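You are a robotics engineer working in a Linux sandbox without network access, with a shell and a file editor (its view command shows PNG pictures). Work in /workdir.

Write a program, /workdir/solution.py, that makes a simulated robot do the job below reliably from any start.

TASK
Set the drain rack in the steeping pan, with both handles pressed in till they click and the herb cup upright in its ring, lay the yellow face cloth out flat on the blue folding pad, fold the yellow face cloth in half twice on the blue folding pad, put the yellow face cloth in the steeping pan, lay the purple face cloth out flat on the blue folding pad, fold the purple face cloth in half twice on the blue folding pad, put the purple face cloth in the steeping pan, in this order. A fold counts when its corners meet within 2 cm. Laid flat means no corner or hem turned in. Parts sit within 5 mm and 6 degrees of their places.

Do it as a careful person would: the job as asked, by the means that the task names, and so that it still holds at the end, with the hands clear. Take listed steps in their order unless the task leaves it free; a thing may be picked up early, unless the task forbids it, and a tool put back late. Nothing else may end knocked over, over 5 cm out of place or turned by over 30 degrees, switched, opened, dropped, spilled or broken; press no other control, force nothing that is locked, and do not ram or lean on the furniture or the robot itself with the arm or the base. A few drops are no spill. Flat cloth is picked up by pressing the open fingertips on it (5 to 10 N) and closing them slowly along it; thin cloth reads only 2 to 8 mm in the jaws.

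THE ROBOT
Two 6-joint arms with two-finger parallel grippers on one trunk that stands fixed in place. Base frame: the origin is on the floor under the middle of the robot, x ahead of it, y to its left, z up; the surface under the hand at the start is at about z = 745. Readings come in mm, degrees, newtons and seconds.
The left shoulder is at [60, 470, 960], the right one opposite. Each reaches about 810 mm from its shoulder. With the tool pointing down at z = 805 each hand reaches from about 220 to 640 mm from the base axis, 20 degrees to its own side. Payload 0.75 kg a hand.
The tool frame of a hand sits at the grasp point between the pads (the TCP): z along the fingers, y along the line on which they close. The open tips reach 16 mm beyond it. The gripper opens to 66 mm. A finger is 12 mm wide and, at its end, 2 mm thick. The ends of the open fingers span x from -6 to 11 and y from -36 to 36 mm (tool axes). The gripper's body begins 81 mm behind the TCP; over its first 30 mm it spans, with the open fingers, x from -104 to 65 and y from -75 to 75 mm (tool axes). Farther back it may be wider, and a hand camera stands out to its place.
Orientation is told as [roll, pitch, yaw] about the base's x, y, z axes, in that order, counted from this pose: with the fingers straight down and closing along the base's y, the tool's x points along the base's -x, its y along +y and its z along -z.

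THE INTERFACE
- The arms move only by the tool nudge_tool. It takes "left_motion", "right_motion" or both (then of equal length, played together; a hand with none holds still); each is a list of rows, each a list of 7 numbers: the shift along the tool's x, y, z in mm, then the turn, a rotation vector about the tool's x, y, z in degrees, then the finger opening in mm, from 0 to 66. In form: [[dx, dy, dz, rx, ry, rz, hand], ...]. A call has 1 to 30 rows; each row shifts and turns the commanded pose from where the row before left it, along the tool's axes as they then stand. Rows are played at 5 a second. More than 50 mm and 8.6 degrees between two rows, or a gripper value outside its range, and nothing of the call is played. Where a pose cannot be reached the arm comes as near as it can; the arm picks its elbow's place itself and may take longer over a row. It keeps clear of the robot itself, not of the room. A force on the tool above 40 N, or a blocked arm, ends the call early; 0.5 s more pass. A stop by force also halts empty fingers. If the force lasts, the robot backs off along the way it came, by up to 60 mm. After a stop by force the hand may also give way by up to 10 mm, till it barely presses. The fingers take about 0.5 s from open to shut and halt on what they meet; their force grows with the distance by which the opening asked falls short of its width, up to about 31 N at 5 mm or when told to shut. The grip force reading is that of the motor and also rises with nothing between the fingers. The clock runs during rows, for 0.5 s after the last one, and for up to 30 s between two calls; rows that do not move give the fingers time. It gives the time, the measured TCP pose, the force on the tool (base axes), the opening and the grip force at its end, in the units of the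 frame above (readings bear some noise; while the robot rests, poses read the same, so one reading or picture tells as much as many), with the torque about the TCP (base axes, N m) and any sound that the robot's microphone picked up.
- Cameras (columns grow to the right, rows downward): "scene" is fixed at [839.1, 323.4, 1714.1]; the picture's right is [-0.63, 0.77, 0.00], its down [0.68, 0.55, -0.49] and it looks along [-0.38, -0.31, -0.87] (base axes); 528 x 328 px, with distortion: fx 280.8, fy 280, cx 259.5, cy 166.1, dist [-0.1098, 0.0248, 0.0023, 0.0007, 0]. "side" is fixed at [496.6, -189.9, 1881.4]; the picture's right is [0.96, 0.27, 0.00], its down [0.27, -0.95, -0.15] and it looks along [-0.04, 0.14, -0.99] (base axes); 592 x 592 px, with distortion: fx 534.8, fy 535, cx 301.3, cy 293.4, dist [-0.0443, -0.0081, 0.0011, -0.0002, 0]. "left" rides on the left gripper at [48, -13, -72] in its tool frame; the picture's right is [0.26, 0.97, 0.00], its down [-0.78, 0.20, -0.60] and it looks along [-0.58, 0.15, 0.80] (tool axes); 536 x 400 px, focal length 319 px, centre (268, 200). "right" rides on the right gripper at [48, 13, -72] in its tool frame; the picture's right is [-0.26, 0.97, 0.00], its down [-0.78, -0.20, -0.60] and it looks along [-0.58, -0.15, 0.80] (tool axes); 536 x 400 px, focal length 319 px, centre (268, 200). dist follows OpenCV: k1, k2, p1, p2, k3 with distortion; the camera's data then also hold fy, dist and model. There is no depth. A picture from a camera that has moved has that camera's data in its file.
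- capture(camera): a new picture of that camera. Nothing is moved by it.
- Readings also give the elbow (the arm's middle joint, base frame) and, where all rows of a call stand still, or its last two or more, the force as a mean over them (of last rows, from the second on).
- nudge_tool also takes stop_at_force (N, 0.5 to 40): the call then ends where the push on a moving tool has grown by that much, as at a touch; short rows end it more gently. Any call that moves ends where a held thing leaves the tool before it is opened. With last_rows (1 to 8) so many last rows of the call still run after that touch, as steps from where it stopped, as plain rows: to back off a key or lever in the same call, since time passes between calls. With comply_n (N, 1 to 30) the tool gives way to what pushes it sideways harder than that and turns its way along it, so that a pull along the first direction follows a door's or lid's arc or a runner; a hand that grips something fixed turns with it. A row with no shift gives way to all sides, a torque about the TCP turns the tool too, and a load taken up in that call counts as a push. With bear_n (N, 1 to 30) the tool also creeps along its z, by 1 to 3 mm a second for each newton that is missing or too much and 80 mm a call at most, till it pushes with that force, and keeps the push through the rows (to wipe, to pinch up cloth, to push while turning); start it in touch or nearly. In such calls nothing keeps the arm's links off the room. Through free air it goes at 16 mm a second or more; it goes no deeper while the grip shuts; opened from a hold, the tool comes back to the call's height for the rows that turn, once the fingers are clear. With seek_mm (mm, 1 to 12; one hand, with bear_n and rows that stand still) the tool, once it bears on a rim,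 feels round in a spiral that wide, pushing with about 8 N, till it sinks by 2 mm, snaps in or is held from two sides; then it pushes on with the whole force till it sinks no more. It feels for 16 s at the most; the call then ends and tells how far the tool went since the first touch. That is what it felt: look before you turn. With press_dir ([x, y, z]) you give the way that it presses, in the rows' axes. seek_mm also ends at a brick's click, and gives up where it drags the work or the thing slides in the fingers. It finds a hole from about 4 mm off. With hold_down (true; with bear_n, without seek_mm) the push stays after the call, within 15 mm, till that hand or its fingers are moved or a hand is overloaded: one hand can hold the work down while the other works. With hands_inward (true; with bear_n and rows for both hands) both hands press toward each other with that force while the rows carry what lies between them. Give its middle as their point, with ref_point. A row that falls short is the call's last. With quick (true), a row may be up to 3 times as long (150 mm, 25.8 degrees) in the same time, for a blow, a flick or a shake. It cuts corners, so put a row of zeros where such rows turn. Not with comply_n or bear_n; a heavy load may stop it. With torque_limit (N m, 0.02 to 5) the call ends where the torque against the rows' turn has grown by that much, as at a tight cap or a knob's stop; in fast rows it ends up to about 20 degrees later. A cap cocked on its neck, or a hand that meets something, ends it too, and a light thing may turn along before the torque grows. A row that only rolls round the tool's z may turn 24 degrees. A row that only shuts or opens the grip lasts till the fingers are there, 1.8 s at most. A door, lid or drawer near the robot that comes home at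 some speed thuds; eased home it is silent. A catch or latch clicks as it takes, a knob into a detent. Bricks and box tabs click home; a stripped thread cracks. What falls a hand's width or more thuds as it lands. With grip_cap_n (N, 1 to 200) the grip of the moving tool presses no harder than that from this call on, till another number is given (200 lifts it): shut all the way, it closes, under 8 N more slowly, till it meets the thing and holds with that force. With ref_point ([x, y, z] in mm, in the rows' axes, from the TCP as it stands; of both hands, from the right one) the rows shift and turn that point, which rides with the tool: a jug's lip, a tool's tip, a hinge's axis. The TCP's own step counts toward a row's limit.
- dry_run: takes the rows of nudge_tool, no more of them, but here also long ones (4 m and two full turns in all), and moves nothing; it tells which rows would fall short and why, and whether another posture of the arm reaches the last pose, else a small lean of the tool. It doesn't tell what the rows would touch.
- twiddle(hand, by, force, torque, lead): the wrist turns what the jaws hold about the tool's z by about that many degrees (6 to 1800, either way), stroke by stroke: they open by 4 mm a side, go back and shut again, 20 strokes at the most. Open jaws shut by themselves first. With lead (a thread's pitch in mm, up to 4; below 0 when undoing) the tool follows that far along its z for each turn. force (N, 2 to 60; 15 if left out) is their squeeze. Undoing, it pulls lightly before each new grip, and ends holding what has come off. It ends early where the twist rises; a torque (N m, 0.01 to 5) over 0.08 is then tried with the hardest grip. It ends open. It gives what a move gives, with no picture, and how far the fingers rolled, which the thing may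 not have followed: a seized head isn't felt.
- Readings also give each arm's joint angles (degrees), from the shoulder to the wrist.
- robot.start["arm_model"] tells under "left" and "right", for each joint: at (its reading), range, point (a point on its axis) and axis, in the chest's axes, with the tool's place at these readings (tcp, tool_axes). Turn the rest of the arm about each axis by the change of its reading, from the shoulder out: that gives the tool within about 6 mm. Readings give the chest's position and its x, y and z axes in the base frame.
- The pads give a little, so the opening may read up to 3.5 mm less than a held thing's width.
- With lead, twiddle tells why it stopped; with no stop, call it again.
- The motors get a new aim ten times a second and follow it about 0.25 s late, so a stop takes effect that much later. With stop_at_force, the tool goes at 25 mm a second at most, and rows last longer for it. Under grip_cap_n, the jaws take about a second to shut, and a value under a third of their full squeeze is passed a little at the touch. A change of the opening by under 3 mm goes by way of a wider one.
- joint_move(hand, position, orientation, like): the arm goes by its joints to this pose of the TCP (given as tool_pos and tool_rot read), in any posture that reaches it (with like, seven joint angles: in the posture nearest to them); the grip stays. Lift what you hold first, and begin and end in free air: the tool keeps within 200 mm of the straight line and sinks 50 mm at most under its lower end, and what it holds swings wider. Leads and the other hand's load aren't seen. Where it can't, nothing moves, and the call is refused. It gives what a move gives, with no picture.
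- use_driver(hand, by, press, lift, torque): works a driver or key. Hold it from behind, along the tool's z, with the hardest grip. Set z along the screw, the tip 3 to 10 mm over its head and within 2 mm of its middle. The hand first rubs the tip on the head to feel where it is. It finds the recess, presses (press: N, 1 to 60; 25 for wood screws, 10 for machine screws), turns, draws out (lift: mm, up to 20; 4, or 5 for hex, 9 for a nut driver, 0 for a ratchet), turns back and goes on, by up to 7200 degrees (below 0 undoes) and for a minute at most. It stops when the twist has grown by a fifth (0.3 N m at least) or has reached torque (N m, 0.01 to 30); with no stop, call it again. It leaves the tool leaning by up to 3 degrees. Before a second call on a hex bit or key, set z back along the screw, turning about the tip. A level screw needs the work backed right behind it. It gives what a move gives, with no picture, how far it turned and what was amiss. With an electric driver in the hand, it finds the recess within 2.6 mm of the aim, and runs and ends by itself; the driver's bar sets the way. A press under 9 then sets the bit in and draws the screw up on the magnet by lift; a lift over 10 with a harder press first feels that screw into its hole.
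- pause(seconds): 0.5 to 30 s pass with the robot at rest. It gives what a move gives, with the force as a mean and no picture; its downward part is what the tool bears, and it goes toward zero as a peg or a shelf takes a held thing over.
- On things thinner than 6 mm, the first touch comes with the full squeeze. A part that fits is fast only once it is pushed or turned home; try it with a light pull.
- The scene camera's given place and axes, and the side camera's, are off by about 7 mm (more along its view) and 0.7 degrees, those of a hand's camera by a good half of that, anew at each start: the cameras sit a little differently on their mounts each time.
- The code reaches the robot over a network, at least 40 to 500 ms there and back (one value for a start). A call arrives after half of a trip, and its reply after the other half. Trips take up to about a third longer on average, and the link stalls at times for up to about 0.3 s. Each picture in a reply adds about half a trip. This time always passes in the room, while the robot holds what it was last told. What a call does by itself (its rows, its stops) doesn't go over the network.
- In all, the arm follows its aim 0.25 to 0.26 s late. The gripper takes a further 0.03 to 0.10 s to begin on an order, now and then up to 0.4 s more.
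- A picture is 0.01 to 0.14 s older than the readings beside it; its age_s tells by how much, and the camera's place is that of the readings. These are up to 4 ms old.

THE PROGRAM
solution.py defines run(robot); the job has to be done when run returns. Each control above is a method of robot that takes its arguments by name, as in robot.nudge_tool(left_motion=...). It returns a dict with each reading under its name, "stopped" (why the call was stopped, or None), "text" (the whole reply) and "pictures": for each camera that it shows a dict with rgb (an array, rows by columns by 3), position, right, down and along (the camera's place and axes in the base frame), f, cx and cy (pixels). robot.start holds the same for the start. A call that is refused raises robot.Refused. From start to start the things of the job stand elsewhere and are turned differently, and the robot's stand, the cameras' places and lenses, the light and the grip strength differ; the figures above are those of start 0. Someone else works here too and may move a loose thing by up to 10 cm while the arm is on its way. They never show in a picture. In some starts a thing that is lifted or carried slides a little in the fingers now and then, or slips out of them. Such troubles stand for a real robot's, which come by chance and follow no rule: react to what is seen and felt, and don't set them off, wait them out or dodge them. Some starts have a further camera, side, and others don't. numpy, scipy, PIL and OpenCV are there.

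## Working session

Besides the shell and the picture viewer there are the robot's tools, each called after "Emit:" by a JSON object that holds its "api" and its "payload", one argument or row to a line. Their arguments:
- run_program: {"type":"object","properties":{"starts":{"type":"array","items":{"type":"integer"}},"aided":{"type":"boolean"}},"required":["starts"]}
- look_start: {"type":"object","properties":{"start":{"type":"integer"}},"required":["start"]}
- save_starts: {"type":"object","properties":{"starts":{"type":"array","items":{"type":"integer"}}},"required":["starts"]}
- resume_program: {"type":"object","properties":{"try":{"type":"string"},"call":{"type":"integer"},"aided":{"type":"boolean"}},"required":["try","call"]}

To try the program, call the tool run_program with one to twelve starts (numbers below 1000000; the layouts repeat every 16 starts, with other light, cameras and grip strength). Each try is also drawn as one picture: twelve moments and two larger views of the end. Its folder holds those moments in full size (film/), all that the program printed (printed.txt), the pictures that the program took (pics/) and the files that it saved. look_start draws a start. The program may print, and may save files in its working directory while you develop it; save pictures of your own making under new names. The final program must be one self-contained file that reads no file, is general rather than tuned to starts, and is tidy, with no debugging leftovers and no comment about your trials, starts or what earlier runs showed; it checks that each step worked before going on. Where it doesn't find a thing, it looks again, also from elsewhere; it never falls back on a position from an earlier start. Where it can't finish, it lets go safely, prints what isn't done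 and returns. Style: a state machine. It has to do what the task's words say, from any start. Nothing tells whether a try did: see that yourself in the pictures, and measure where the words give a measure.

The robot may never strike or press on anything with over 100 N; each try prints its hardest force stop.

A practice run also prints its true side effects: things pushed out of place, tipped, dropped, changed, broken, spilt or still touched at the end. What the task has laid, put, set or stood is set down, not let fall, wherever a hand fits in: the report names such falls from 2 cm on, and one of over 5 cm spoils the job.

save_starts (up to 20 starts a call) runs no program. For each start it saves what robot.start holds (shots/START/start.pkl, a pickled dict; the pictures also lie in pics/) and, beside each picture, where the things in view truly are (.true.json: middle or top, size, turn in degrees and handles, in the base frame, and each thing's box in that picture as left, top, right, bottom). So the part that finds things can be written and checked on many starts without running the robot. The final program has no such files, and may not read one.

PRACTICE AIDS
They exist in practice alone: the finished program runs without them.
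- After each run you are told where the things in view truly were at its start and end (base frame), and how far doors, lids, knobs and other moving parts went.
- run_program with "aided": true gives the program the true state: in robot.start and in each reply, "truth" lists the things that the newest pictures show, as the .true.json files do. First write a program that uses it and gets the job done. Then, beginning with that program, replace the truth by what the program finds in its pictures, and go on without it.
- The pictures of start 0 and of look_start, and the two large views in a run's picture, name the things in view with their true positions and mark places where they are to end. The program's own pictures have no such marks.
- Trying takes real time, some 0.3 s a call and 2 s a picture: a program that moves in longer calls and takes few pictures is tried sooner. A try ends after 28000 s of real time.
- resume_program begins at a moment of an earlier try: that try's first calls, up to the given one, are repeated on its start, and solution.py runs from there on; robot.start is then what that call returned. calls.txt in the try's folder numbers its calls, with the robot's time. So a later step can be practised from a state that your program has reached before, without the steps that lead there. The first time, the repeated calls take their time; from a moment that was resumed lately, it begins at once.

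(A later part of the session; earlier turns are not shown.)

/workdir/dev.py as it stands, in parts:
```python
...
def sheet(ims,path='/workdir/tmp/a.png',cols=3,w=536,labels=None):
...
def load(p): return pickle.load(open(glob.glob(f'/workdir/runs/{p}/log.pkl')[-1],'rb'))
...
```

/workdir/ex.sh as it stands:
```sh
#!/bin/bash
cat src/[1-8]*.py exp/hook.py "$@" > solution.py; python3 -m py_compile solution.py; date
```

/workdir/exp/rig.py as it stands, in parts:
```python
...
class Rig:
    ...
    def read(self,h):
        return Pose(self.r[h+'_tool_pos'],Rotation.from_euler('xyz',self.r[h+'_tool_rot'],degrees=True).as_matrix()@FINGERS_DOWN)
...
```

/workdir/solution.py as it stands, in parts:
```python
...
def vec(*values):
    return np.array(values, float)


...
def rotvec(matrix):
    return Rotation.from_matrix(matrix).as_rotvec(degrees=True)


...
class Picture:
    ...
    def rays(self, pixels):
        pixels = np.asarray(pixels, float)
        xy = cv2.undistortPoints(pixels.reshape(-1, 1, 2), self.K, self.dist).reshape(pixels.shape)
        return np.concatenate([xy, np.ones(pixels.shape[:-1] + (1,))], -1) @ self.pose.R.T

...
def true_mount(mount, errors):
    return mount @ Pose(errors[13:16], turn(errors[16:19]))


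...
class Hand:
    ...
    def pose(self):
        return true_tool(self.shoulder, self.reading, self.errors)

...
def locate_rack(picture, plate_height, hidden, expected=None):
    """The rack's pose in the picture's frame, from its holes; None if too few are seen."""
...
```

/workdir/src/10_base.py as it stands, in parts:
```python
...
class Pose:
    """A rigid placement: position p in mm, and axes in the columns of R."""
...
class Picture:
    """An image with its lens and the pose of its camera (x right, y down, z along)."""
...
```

```bash
cd /workdir; cat >> dev.py <<'EOF'
import os
def rundir(s,k=-1): return sorted(glob.glob(f'/workdir/runs/*_start{s}'))[k] if isinstance(s,int) else glob.glob(f'/workdir/runs/{s}')[-1]
def pics(d,lo=0,hi=99999,cam=None,tag=None):
    out=[]
    for f in sorted(glob.glob(rundir(d)+'/P/*.pkl')):
        n=int(f[-8:-4])
        if not lo<=n<=hi: continue
        e=pickle.load(open(f,'rb'))
        if cam and e['cam'] not in cam or tag and tag not in e['tag']: continue
        p=Picture.__new__(Picture); p.rgb=cv2.imdecode(e['rgb'],1); p.pose=Pose(e['p'],e['R']); p.K=e['K']; p.dist=e['dist']; p.n=n; p.e=e; p.cam=e['cam']; p.tag=e['tag']
        out.append(p)
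    return out
def showp(P,cols=3,w=400): sheet([p.rgb for p in P],cols=cols,w=w,labels=[f'{p.n} {p.cam} {p.tag}' for p in P])
EOF
cut -c1-330 runs/006_start0/dev.log; cut -c1-330 runs/006_start1/dev.log | head -12; ./py -c "
from dev import *
showp(pics(0)[-9:],w=500)"
```

```text
[1] t=1.9 real=1 reset left pos [300.7, 328.1, 1053.9] err [0.7, -1.9, -6.1] F [6.7, -5.8, 6.2] open 66.1 ff 0.1
[2] t=3.7 real=2 reset right pos [301.1, -327.7, 1054.7] err [1.1, 2.3, -5.3] F [9.3, 7.0, 6.3] open 65.9 ff 0.1
pad [486.0, 14.0, 749.0]
right 6
left 6
calib 76.0 [523.3, 43.5, 749.0] [-0.0, -0.0, -60.5]
1633600.2 [13.5, 18.6, 17.9, 9.4, 22.4, 22.6, 564.7, 526.0, 145.7, 680.9, 303.3, 321.0]
[-1.2, -0.1, 0.2, 2.7, -0.8, -2.2, -1.6, -2.0, 0.3, 0.2, -0.2, -0.2, -0.4, -0.5, 4.5, 0.1, 0.2, -0.1, -0.1]
[-0.4, -0.2, -0.1, -0.4, 2.6, 0.2, 1.6, 2.0, 0.2, -0.1, 0.2, -0.6, 0.1, 1.4, 1.0, -6.6, -0.2, -0.3, -0.2]
{'name': 'face cloth', 'centre': [409.0, 358.0, 769.0], 'corners': [[363.0, 427.0, 776.0], [392.0, 265.0, 748.0], [474.0, 251.0, 752.0], [429.0, 452.0, 760.0]], 'top_z': 807.0, 'own_corners': [[385.0, 430.0, 748.0], [337.0, 342.0, 749.0], [484.0, 290.0, 748.0], [389.0, 449.0, 789.0]], 'lies_open': 0.25}
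[32] t=88.3 real=127 above left pos [414.0, 358.1, 865.9] err [1.6, 1.1, 1.4] F [-4.1, 0.6, -1.2] open 66.1 ff 0.0
[33] t=91.0 real=129 z30 left pos [410.4, 358.9, 794.5] err [-1.9, 2.0, -0.0] F [2.5, -0.3, 6.8] open 66.1 ff 0.1
[34] t=92.4 real=132 z15 left pos [413.1, 359.2, 783.0] err [0.7, 2.3, 3.5] F [-9.3, 3.0, 13.4] open 66.1 ff 0.0
[35] t=93.8 real=135 z5 left pos [416.1, 358.2, 779.4] err [3.8, 1.3, 9.9] F [-8.8, 4.1, 24.3] open 66.1 ff 0.0
[36] t=95.2 real=139 z0 left pos [417.6, 357.7, 778.3] err [5.2, 0.8, 13.8] F [-10.3, 3.5, 31.8] open 66.1 ff 0.1
[38] t=100.1 real=153 closed left pos [421.9, 359.4, 778.6] err [9.5, 2.5, 14.1] F [-7.2, 6.4, 28.3] open 16.9 ff 29.0
[40] t=103.1 real=162 up left pos [412.5, 359.9, 914.4] err [0.2, 3.0, -0.1] F [-2.0, 2.2, -4.2] open 12.6 ff 31.4
[43] t=108.7 real=175 high left pos [444.9, 136.1, 1212.9] err [1.9, 0.0, -1.3] F [4.3, -2.2, 4.7] open 12.2 ff 29.3
[{'name': 'drain rack', 'centre': [526.0, 46.0, 765.0], 'size': [210.0, 290.0, 32.0], 'yaw': -60.0, 'tilt': 0, 'foot_top_z': [749.0, 781.0]}, {'name': 'herb cup', 'centre': [312.0, -481.0, 774.0], 'size': [36.0, 36.0, 58.0], 'yaw': 107.0, 'tilt': 0, 'foot_top_z': [745.0, 803.0]}, {'name': 'lifting handle', 'centre': [356.0, -207
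[46] t=112.9 real=185  right pos [378.3, -180.7, 998.9] err [-1.7, -0.7, -1.1] F [-3.1, -4.2, 0.0] open 65.9 ff 0.0
[{'name': 'drain rack', 'centre': [526.0, 46.0, 765.0], 'size': [210.0, 290.0, 32.0], 'yaw': -60.0, 'tilt': 0, 'foot_top_z': [749.0, 781.0]}, {'name': 'herb cup', 'centre': [312.0, -481.0, 774.0], 'size': [36.0, 36.0, 58.0], 'yaw': 107.0, 'tilt': 0, 'foot_top_z': [745.0, 803.0]}, {'name': 'lifting handle', 'centre': [356.0, -207
[1] t=1.6 real=1 reset left pos [300.8, 328.1, 1053.7] err [0.8, -1.9, -6.3] F [8.5, -6.6, 5.7] open 66.2 ff 0.0
[2] t=3.3 real=2 reset right pos [301.6, -328.4, 1054.1] err [1.6, 1.6, -5.9] F [8.9, 6.0, 7.2] open 66.1 ff 0.0
pad [448.0, -28.0, 749.0]
right 6
left 6
calib 0.8 [529.2, -62.4, 749.0] [0.0, 0.0, 134.9]
34.4 [1.1, 1.2, 0.2, 0.6, 0.7, 0.4, 0.9, 0.8, 0.5, 0.7, 0.7, 1.1]
[-0.4, 0.4, -0.6, -0.0, -1.2, 4.2, 0.2, -2.5, 0.5, 0.0, -0.1, -0.6, -0.9, 0.3, 2.3, 2.0, -0.4, 0.3, 0.2]
[0.6, -0.1, -0.0, -3.3, -0.7, 2.2, -0.2, 2.5, -0.2, -0.1, 0.0, -0.5, 0.2, 1.4, 0.2, -1.8, -0.3, 0.4, 0.3]
{'name': 'face cloth', 'centre': [333.0, 266.0, 768.0], 'corners': [[305.0, 355.0, 775.0], [312.0, 172.0, 766.0], [398.0, 162.0, 749.0], [372.0, 351.0, 758.0]], 'top_z': 806.0, 'own_corners': [[323.0, 336.0, 748.0], [282.0, 244.0, 748.0], [408.0, 188.0, 748.0], [339.0, 369.0, 763.0]], 'lies_open': 0.25}
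[32] t=51.7 real=35 above left pos [340.1, 264.6, 865.8] err [4.3, 0.7, 1.3] F [2.5, -0.8, 1.2] open 66.2 ff 0.1
[33] t=53.9 real=37 z30 left pos [332.6, 266.7, 792.5] err [-3.2, 2.8, -2.0] F [3.2, -1.7, 7.3] open 66.1 ff 0.0
```

View /workdir/tmp/a.png

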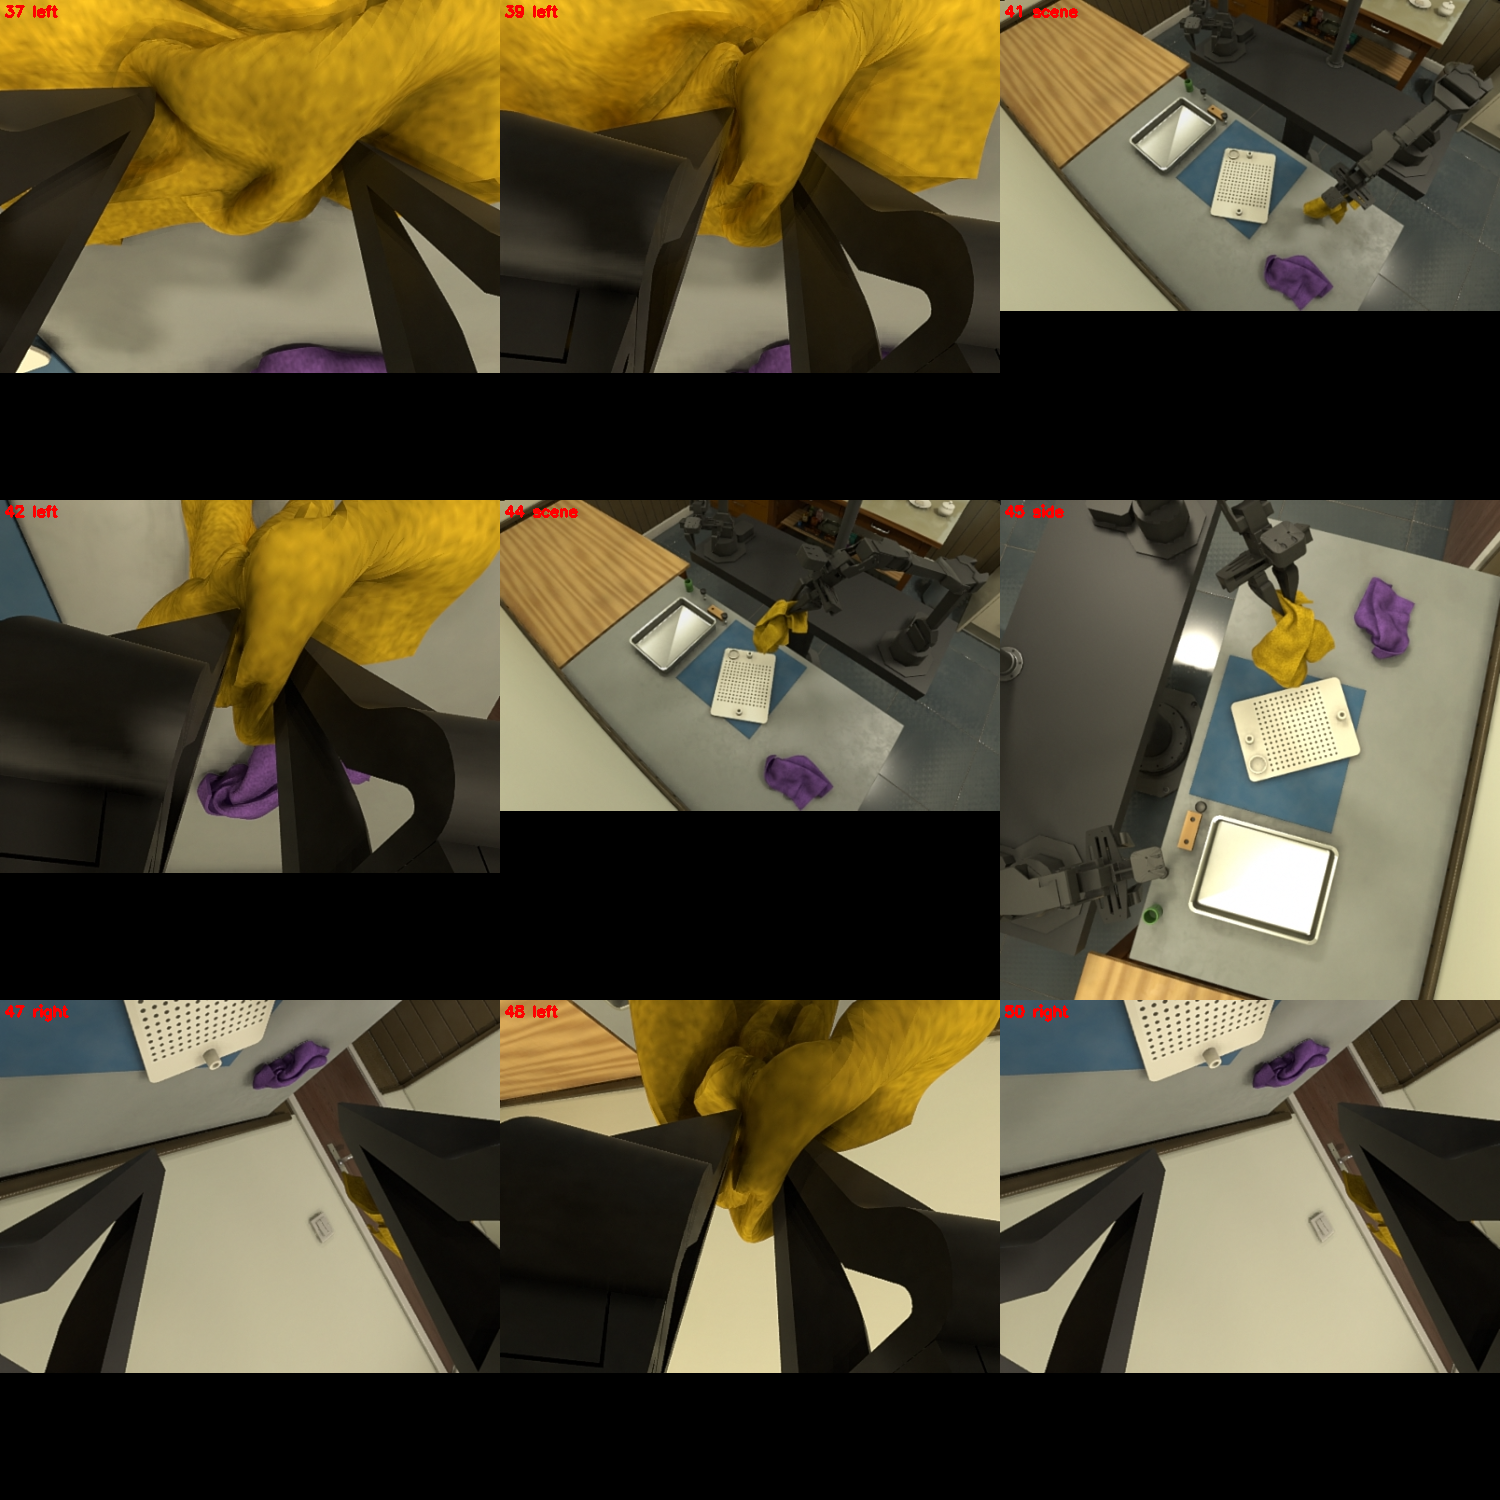

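```bash
cd /workdir
cat > dv.py <<'EOF'
from dev import *
for f in sorted(glob.glob('/workdir/src/[2-9]*.py')): exec(open(f).read())
EOF
cat > tmp/t13.py <<'EOF'
from dv import *
P=pics(0,0,31,cam=('left','right'))
for p in P:
    r=locate_rack(p,759,p.rgb.max(2)<45)
    print(p.n,p.cam,None if r is None else (r[0].p,rotvec(r[0].R),len(r[1])))
showp(P[6:],w=400)
# finger outer edge
p=P[0]; bright=np.max([q.rgb[...,:2].mean(2) for q in P[:6]],0); e=pics(0,32,34)[0].e['hands']['right']
p.pose=true_mount(Pose(e['mp'],e['mR']),e['errors'])
for u in list(range(0,165,20))+list(range(375,536,20)):
    v=100+np.argmax(bright[100:,u]<70); r=p.rays(vec(u,v-.5)); print(u,v,[ (p.pose.p+r*(x-p.pose.p[0])/r[0])[1:].round(1) for x in(8,11)])
EOF
timeout 100 ./py tmp/t13.py
```

```text
5 right (array([528.18,  64.59, 753.02]), array([  2.56,   0.42, -59.76]), 182)
7 right (array([528.08,  58.13, 748.11]), array([  3.08,   0.22, -59.65]), 157)
9 right (array([539.61,  51.93, 747.13]), array([  1.27,  -1.2 , -61.57]), 182)
11 right (array([535.48,  59.19, 749.97]), array([  2.03,  -1.05, -60.63]), 182)
13 right (array([511.22,  66.48, 746.63]), array([  0.8 ,   1.72, -58.37]), 181)
15 right (array([521.44,  64.77, 742.36]), array([  1.25,   1.47, -58.39]), 182)
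18 left (array([512.1 ,  42.96, 742.22]), array([ -2.25,   1.21, -60.92]), 182)
20 left (array([518.36,  44.56, 742.78]), array([  1.84,   2.26, 118.93]), 172)
22 left (array([531.64,  38.47, 766.09]), array([ -2.46,  -2.39, -59.85]), 182)
24 left (array([516.99,  39.51, 757.55]), array([ -3.13,  -0.5 , -61.61]), 181)
26 left (array([530.75,  65.91, 737.93]), array([ -0.07,   1.54, -58.68]), 182)
28 left (array([520.1 ,  62.54, 735.13]), array([ -0.77,   2.79, -59.22]), 181)
0 250 [array([-73.8, -16.2]), array([-67.6, -20.5])]
20 239 [array([-69.7, -12.8]), array([-63.8, -17.4])]
40 228 [array([-65.3,  -9.4]), array([-59.7, -14.2])]
60 217 [array([-60.8,  -5.7]), array([-55.5, -10.8])]
80 205 [array([-56.4,  -1.3]), array([-51.4,  -6.7])]
100 195 [array([-51.1,   2.1]), array([-46.5,  -3.5])]
120 183 [array([-46.1,   7. ]), array([-41.9,   1. ])]
140 172 [array([-40.6,  11.4]), array([-36.7,   5.2])]
160 161 [array([-34.7,  16.1]), array([-31.3,   9.5])]
375 111 [array([36.6, 14.8]), array([35.1,  8.3])]
395 114 [array([40.9,  9.7]), array([39.1,  3.5])]
415 116 [array([45. ,  5.6]), array([43. , -0.2])]
435 118 [array([48.8,  1.9]), array([46.5, -3.7])]
455 120 [array([52.3, -1.5]), array([49.7, -6.9])]
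475 123 [array([55.3, -5.2]), array([ 52.5, -10.3])]
495 125 [array([58.2, -8.1]), array([ 55.2, -13. ])]
515 128 [array([ 60.8, -11.2]), array([ 57.6, -15.9])]
535 130 [array([ 63.3, -13.7]), array([ 60. , -18.2])]
```

View /workdir/tmp/a.png

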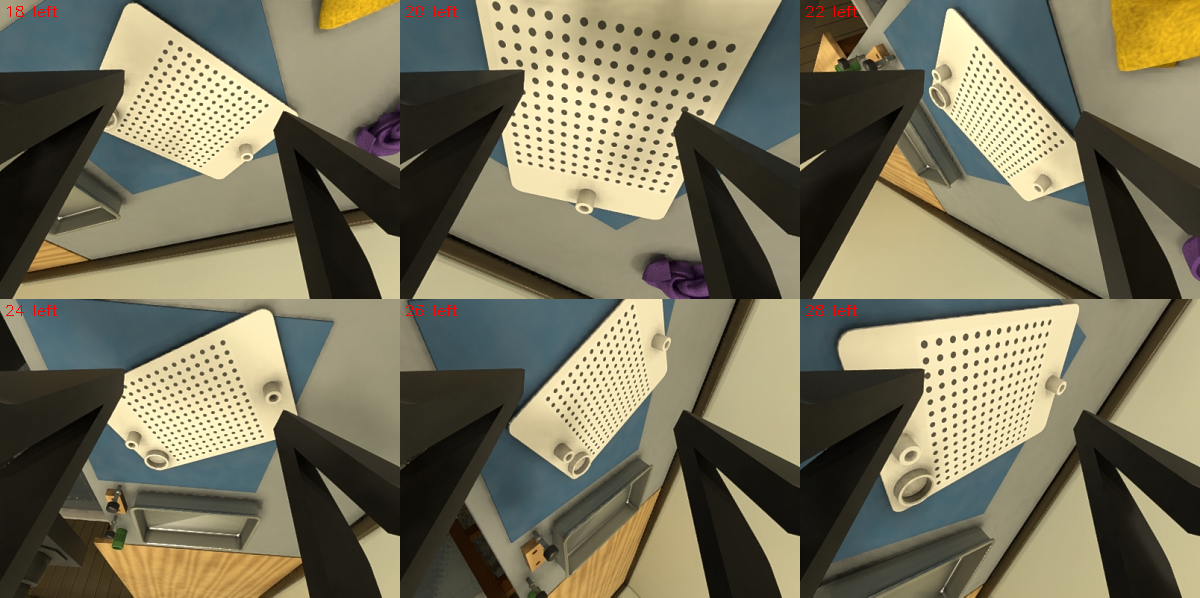

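```bash
cd /workdir && ls && cat src/10_base.py src/20_kin.py src/25_body.py
```

```text
__pycache__
dev.py
dv.py
ex.sh
exp
pics
py
runs
shots
solution.py
src
start0
tmp
import math

import cv2
import numpy as np
from scipy import ndimage
from scipy.optimize import least_squares
from scipy.spatial.transform import Rotation

UP = np.array([0.0, 0.0, 1.0])
FINGERS_DOWN = np.diag([-1.0, 1.0, -1.0])


# ---------------------------------------------------------------- geometry

def vec(*values):
    return np.array(values, float)


def norm(v):
    return float(np.linalg.norm(v))


def unit(v):
    v = np.asarray(v, float)
    return v / max(norm(v), 1e-9)


def heading(degrees):
    return vec(math.cos(math.radians(degrees)), math.sin(math.radians(degrees)), 0.0)


def bearing(v):
    return math.degrees(math.atan2(v[1], v[0]))


def wrap(degrees, period=360.0):
    return (degrees + period / 2) % period - period / 2


def turn(rotvec_degrees):
    return cv2.Rodrigues(np.radians(np.asarray(rotvec_degrees, float)))[0]


def rotvec(matrix):
    return Rotation.from_matrix(matrix).as_rotvec(degrees=True)


class Pose:
    """A rigid placement: position p in mm, and axes in the columns of R."""

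    def __init__(self, p, R):
        self.p = np.array(p, float)
        self.R = np.array(R, float)

    def __matmul__(self, other):
        return Pose(self.p + self.R @ other.p, self.R @ other.R)

    def inverse(self):
        return Pose(-self.R.T @ self.p, self.R.T)

    def apply(self, points):
        return np.asarray(points, float) @ self.R.T + self.p

    def shifted(self, shift):
        return Pose(self.p + shift, self.R)

    def toward(self, other, share):
        return Pose(self.p + share * (other.p - self.p), turn(share * rotvec(other.R @ self.R.T)) @ self.R)


def leaning(lean, toward, closing):
    """Tool axes with the fingers leant from straight down toward a bearing, closing along another."""
    z = math.sin(math.radians(lean)) * heading(toward) - math.cos(math.radians(lean)) * UP
    y = heading(closing)
    y = unit(y - UP * (y @ z) / z[2])
    return np.column_stack([np.cross(y, z), y, z])


class Picture:
    """An image with its lens and the pose of its camera (x right, y down, z along)."""

    def __init__(self, data):
        self.rgb = np.ascontiguousarray(data["rgb"], np.uint8)
        axes = np.column_stack([data["right"], data["down"], data["along"]])
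        self.pose = Pose(data["position"], Rotation.from_matrix(axes).as_matrix())
        self.K = np.array([[data["f"], 0, data["cx"] - 0.5], [0, data.get("fy", data["f"]), data["cy"] - 0.5], [0, 0, 1]])
        self.dist = np.array(data.get("dist", np.zeros(5)), float)

    def project(self, points, pose=None):
        pose = pose or self.pose
        q = (np.asarray(points, float) - pose.p) @ pose.R
        xy = q[..., :2] / np.maximum(q[..., 2:], 1.0)
        if self.dist.any():
            k1, k2, p1, p2, k3 = self.dist
            x, y = xy[..., 0], xy[..., 1]
            r2 = np.minimum(x * x + y * y, 2.0)
            gain = 1 + r2 * (k1 + r2 * (k2 + r2 * k3))
            xy = np.stack([x * gain + 2 * p1 * x * y + p2 * (r2 + 2 * x * x),
                           y * gain + p1 * (r2 + 2 * y * y) + 2 * p2 * x * y], -1)
        return xy * np.diag(self.K)[:2] + self.K[:2, 2]

    def rays(self, pixels):
        pixels = np.asarray(pixels, float)
        xy = cv2.undistortPoints(pixels.reshape(-1, 1, 2), self.K, self.dist).reshape(pixels.shape)
        return np.concatenate([xy, np.ones(pixels.shape[:-1] + (1,))], -1) @ self.pose.R.T

    def at_height(self, pixels, z):
        rays = self.rays(pixels)
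        return self.pose.p + rays * ((z - self.pose.p[2]) / np.minimum(rays[..., 2], -1e-3))[..., None]


# ---------------------------------------------------------------- the arm's build

UPPER_ARM, FOREARM, HAND_LENGTH = 305.9, 300.0, 199.7


def arm_frames(shoulder, tool):
    """A point on each of the six joints and its axis, with the elbow up."""
    wrist = tool.p - HAND_LENGTH * tool.R[:, 2]
    span = min(norm(wrist - shoulder), UPPER_ARM + FOREARM - 0.1)
    out = unit(wrist - shoulder)
    side = unit(np.cross(UP, out))
    along = (UPPER_ARM ** 2 - FOREARM ** 2 + span ** 2) / (2 * span)
    elbow = shoulder + along * out + math.sqrt(max(UPPER_ARM ** 2 - along ** 2, 0)) * np.cross(out, side)
    forearm = unit(wrist - elbow)
    pitch = unit(np.cross(forearm, tool.R[:, 2]))
    return (np.array([shoulder, shoulder, elbow, wrist, wrist, wrist]),
            np.array([UP, side, side, forearm, pitch, tool.R[:, 2]]))


def swung(shoulder, tool, degrees):
    """The tool's pose after each joint has turned by so many degrees."""
    points, axes = arm_frames(shoulder, tool)
    p, R = tool.p, tool.R
    for point, axis, angle in zip(points[::-1], axes[::-1], degrees[::-1]):
        step = turn(axis * angle)
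        p, R = point + step @ (p - point), step @ R
    return Pose(p, R)


def joint_steps(shoulder, tool, goal):
    """The joints' turns, in degrees, that lead from a tool pose to one nearby."""
    points, axes = arm_frames(shoulder, tool)
    jacobian = np.vstack([np.cross(axes, tool.p - points).T / HAND_LENGTH, axes.T])
    gap = np.concatenate([np.degrees(goal.p - tool.p) / HAND_LENGTH, rotvec(goal.R @ tool.R.T)])
    return np.linalg.solve(jacobian.T @ jacobian + 1e-4 * np.eye(6), jacobian.T @ gap)


# An arm's errors: six joint zeros, the foot's shift and tilt, two link lengths, the camera's shift and turn.
ERROR_SPREAD = vec(1, 0.5, 0.6, 2.5, 2, 2, 4, 4, 2.5, 0.4, 0.4, 1, 1, 3, 3, 4, 0.25, 0.25, 0.25)


def true_tool(shoulder, reading, errors):
    """Where the tool truly is when the motors give this reading."""
    points, axes = arm_frames(shoulder, reading)
    tool = swung(shoulder, reading, errors[:6])
    tilt = turn([errors[9], errors[10], 0])
    longer = errors[11] * unit(points[2] - shoulder) + errors[12] * axes[3]
    return Pose(shoulder + errors[6:9] + tilt @ (tool.p + longer - shoulder), tilt @ tool.R)


def true_mount(mount, errors):
    return mount @ Pose(errors[13:16], turn(errors[16:19]))


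# ---------------------------------------------------------------- moving

OPEN = 66.0
FINGER_TIP = vec(7.7, 33.4, 17.0)
TIP_MIDDLE = vec(3.5, 0.0, 16.5)
FRICTION = vec(0.18, 1.15, 0.62, 0.2, 0.33, 0.28)
LONGEST = 588.0


class Hand:
    """One arm: what it reads, what it was told, and where it truly is."""

    def __init__(self, side, start):
        self.side = side
        self.sign = 1 if side == "left" else -1
        self.shoulder = vec(*start["arm_model"][side]["point"][1]) + start["chest position"]
        self.errors = np.zeros(len(ERROR_SPREAD))
        self.friction = FRICTION.copy()
        self.droop = vec(0, -0.25, -0.1, 0, 0.05, 0)
        self.way = np.zeros(6)
        self.take(start)
        self.command = self.reading
        self.mount = self.reading.inverse() @ Picture(start["pictures"][side]).pose
        self.asked = min(self.opening, OPEN)
        self.goal = self.pose

    def take(self, reply):
        angles = Rotation.from_euler("xyz", reply[self.side + "_tool_rot"], degrees=True)
        self.reading = Pose(reply[self.side + "_tool_pos"], angles.as_matrix() @ FINGERS_DOWN)
        self.opening = float(reply[self.side + "_opening"])
        self.force = vec(*reply.get(self.side + "_mean force", reply[self.side + "_ft_force"]))

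    @property
    def pose(self):
        return true_tool(self.shoulder, self.reading, self.errors)

    def reading_for(self, pose):
        reading = pose
        for _ in range(4):
            found = true_tool(self.shoulder, reading, self.errors)
            reading = Pose(reading.p + pose.p - found.p, pose.R @ found.R.T @ reading.R)
        return reading

    def stretch(self, pose):
        """How far the wrist would be from the shoulder."""
        return norm(pose.p - HAND_LENGTH * pose.R[:, 2] - self.shoulder)

    def row_to(self, command, opening):
        step = self.command.inverse() @ command
        shift, spin = step.p, rotvec(step.R)
        shift, spin = shift * min(1, 49.5 / max(norm(shift), 1)), spin * min(1, 8.5 / max(norm(spin), 1))
        self.command = self.command @ Pose(shift, turn(spin))
        self.asked = float(np.clip(opening, 0, OPEN))
        return [*map(float, shift), *map(float, spin), self.asked]

    def commands(self, poses, ease):
        """Commands that lead each joint by its friction, and at last let it rest where it is wanted."""
        result, before = [], self.reading
        for pose in poses:
            wanted = self.reading_for(pose)
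            steps = joint_steps(self.shoulder, before, wanted)
            if np.abs(steps).max() > 0.02 or not result:
                self.way = np.clip(steps / 0.08, -1, 1)
            result.append(swung(self.shoulder, wanted, self.droop + self.friction * self.way))
            before = wanted
        self.goal = poses[-1]
        return result + ([result[-1], swung(self.shoulder, before, self.droop)] if ease else [])

    def learn(self):
        """After a free move, correct each joint's lead by what it fell short."""
        short = np.clip(joint_steps(self.shoulder, self.reading, self.reading_for(self.goal)), -1, 1)
        self.droop = np.clip(self.droop + 0.4 * short, -2.5, 2.5)
        self.friction = np.clip(self.friction + 0.3 * short * self.way, 0.3 * FRICTION, 2 * FRICTION)

    def aim(self, point, lean, toward=0.0, twist=0.0):
        """Tool axes at a point: leant away from the shoulder, that lean swung by toward, the tool turned by twist."""
        outward = bearing(point - self.shoulder)
        return turn(heading(outward + toward + 90) * -lean) @ turn(UP * (outward + twist)) @ FINGERS_DOWN

    def viewpoint(self, point, distance, lean=0.0, toward=0.0, twist=0.0):
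        """A pose from which the camera sees a point between the fingertips, leant more if the arm is too short."""
        sight = unit(TIP_MIDDLE - self.mount.p)
        while True:
            R = self.aim(point, lean, toward, twist)
            pose = Pose(point - R @ (self.mount.p + sight * distance), R)
            if self.stretch(pose) < LONGEST - 10 or lean > 60:
                return pose
            lean, toward = lean + 2, toward * 0.95


class Body:
    """Both arms and the cameras."""

    def __init__(self, robot):
        self.robot = robot
        self.left, self.right = Hand("left", robot.start), Hand("right", robot.start)
        self.hands = (self.left, self.right)
        self.fixed = {name: Pose(np.zeros(3), np.eye(3)) for name in ("scene", "side") if name in robot.start["pictures"]}
        self.heard = ""

    def other(self, hand):
        return self.right if hand is self.left else self.left

    def play(self, rows, **options):
        """Play rows for each hand named; tells why they were stopped, if they were."""
        for first in range(0, len(next(iter(rows.values()))), 30):
            motions = {hand.side + "_motion": part[first:first + 30] for hand, part in rows.items()}
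            reply = self.robot.nudge_tool(**motions, **options)
            self.heard += reply["text"]
            for hand in self.hands:
                hand.take(reply)
            if reply["stopped"]:
                for hand in rows:
                    hand.command, hand.goal = hand.reading, hand.pose
                return reply["stopped"]
        return None

    def travel(self, ways, speed=170.0, spin=30.0, opening=None, ease=True, free=True, **options):
        """Lead each hand through its poses; the hands keep in step."""
        starts = {hand: hand.pose for hand in ways}
        tracks = {hand: [] for hand in ways}
        for leg in range(max(map(len, ways.values()))):
            ends = {hand: way[min(leg, len(way) - 1)] for hand, way in ways.items()}
            seconds = max(max(norm(ends[hand].p - starts[hand].p) / speed,
                              norm(rotvec(ends[hand].R @ starts[hand].R.T)) / spin) for hand in ways)
            count = max(1, math.ceil(5 * seconds))
            for hand in ways:
                tracks[hand] += [starts[hand].toward(ends[hand], (i + 1) / count) for i in range(count)]
            starts = ends
        rows = {hand: [hand.row_to(command, hand.asked if opening is None else opening)
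                       for command in hand.commands(track, ease)] for hand, track in tracks.items()}
        stopped = self.play(rows, **options)
        if ease and free and not stopped:
            for hand in ways:
                hand.learn()
        return stopped

    def go(self, hand, *poses, **options):
        return self.travel({hand: poses}, **options)

    def settle(self, goals, within=1.0, tries=4):
        """Repeat the last bit of a free move until the hands are where they should be."""
        for _ in range(tries):
            off = {hand: [pose] for hand, pose in goals.items() if norm(hand.pose.p - pose.p) > within}
            if not off:
                break
            self.travel(off)

    def reset(self, hand, pose):
        """Go to a pose in free air by the joints, which also tells the command exactly."""
        command = hand.reading_for(pose)
        angles = Rotation.from_matrix(command.R @ FINGERS_DOWN).as_euler("xyz", degrees=True)
        reply = self.robot.joint_move(hand=hand.side, position=command.p.tolist(), orientation=angles.tolist())
        for each in self.hands:
            each.take(reply)
        hand.command, hand.goal = (hand.reading, hand.pose) if reply["stopped"] else (command, pose)

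    def grip(self, hands, opening, seconds=0.2, **options):
        count = max(1, round(5 * seconds))
        return self.play({hand: [hand.row_to(hand.command, width) for width in np.linspace(hand.asked, opening, count + 1)[1:]]
                          for hand in hands}, **options)

    def look(self, source):
        """A new picture from a hand or a fixed camera, placed in the true frame."""
        if isinstance(source, str):
            picture = Picture(self.robot.capture(camera=source)["pictures"][source])
            picture.pose = picture.pose @ self.fixed[source]
            return picture
        picture = Picture(self.robot.capture(camera=source.side)["pictures"][source.side])
        source.reading = picture.reading = picture.pose @ source.mount.inverse()
        picture.pose = source.pose @ true_mount(source.mount, source.errors)
        return picture
```

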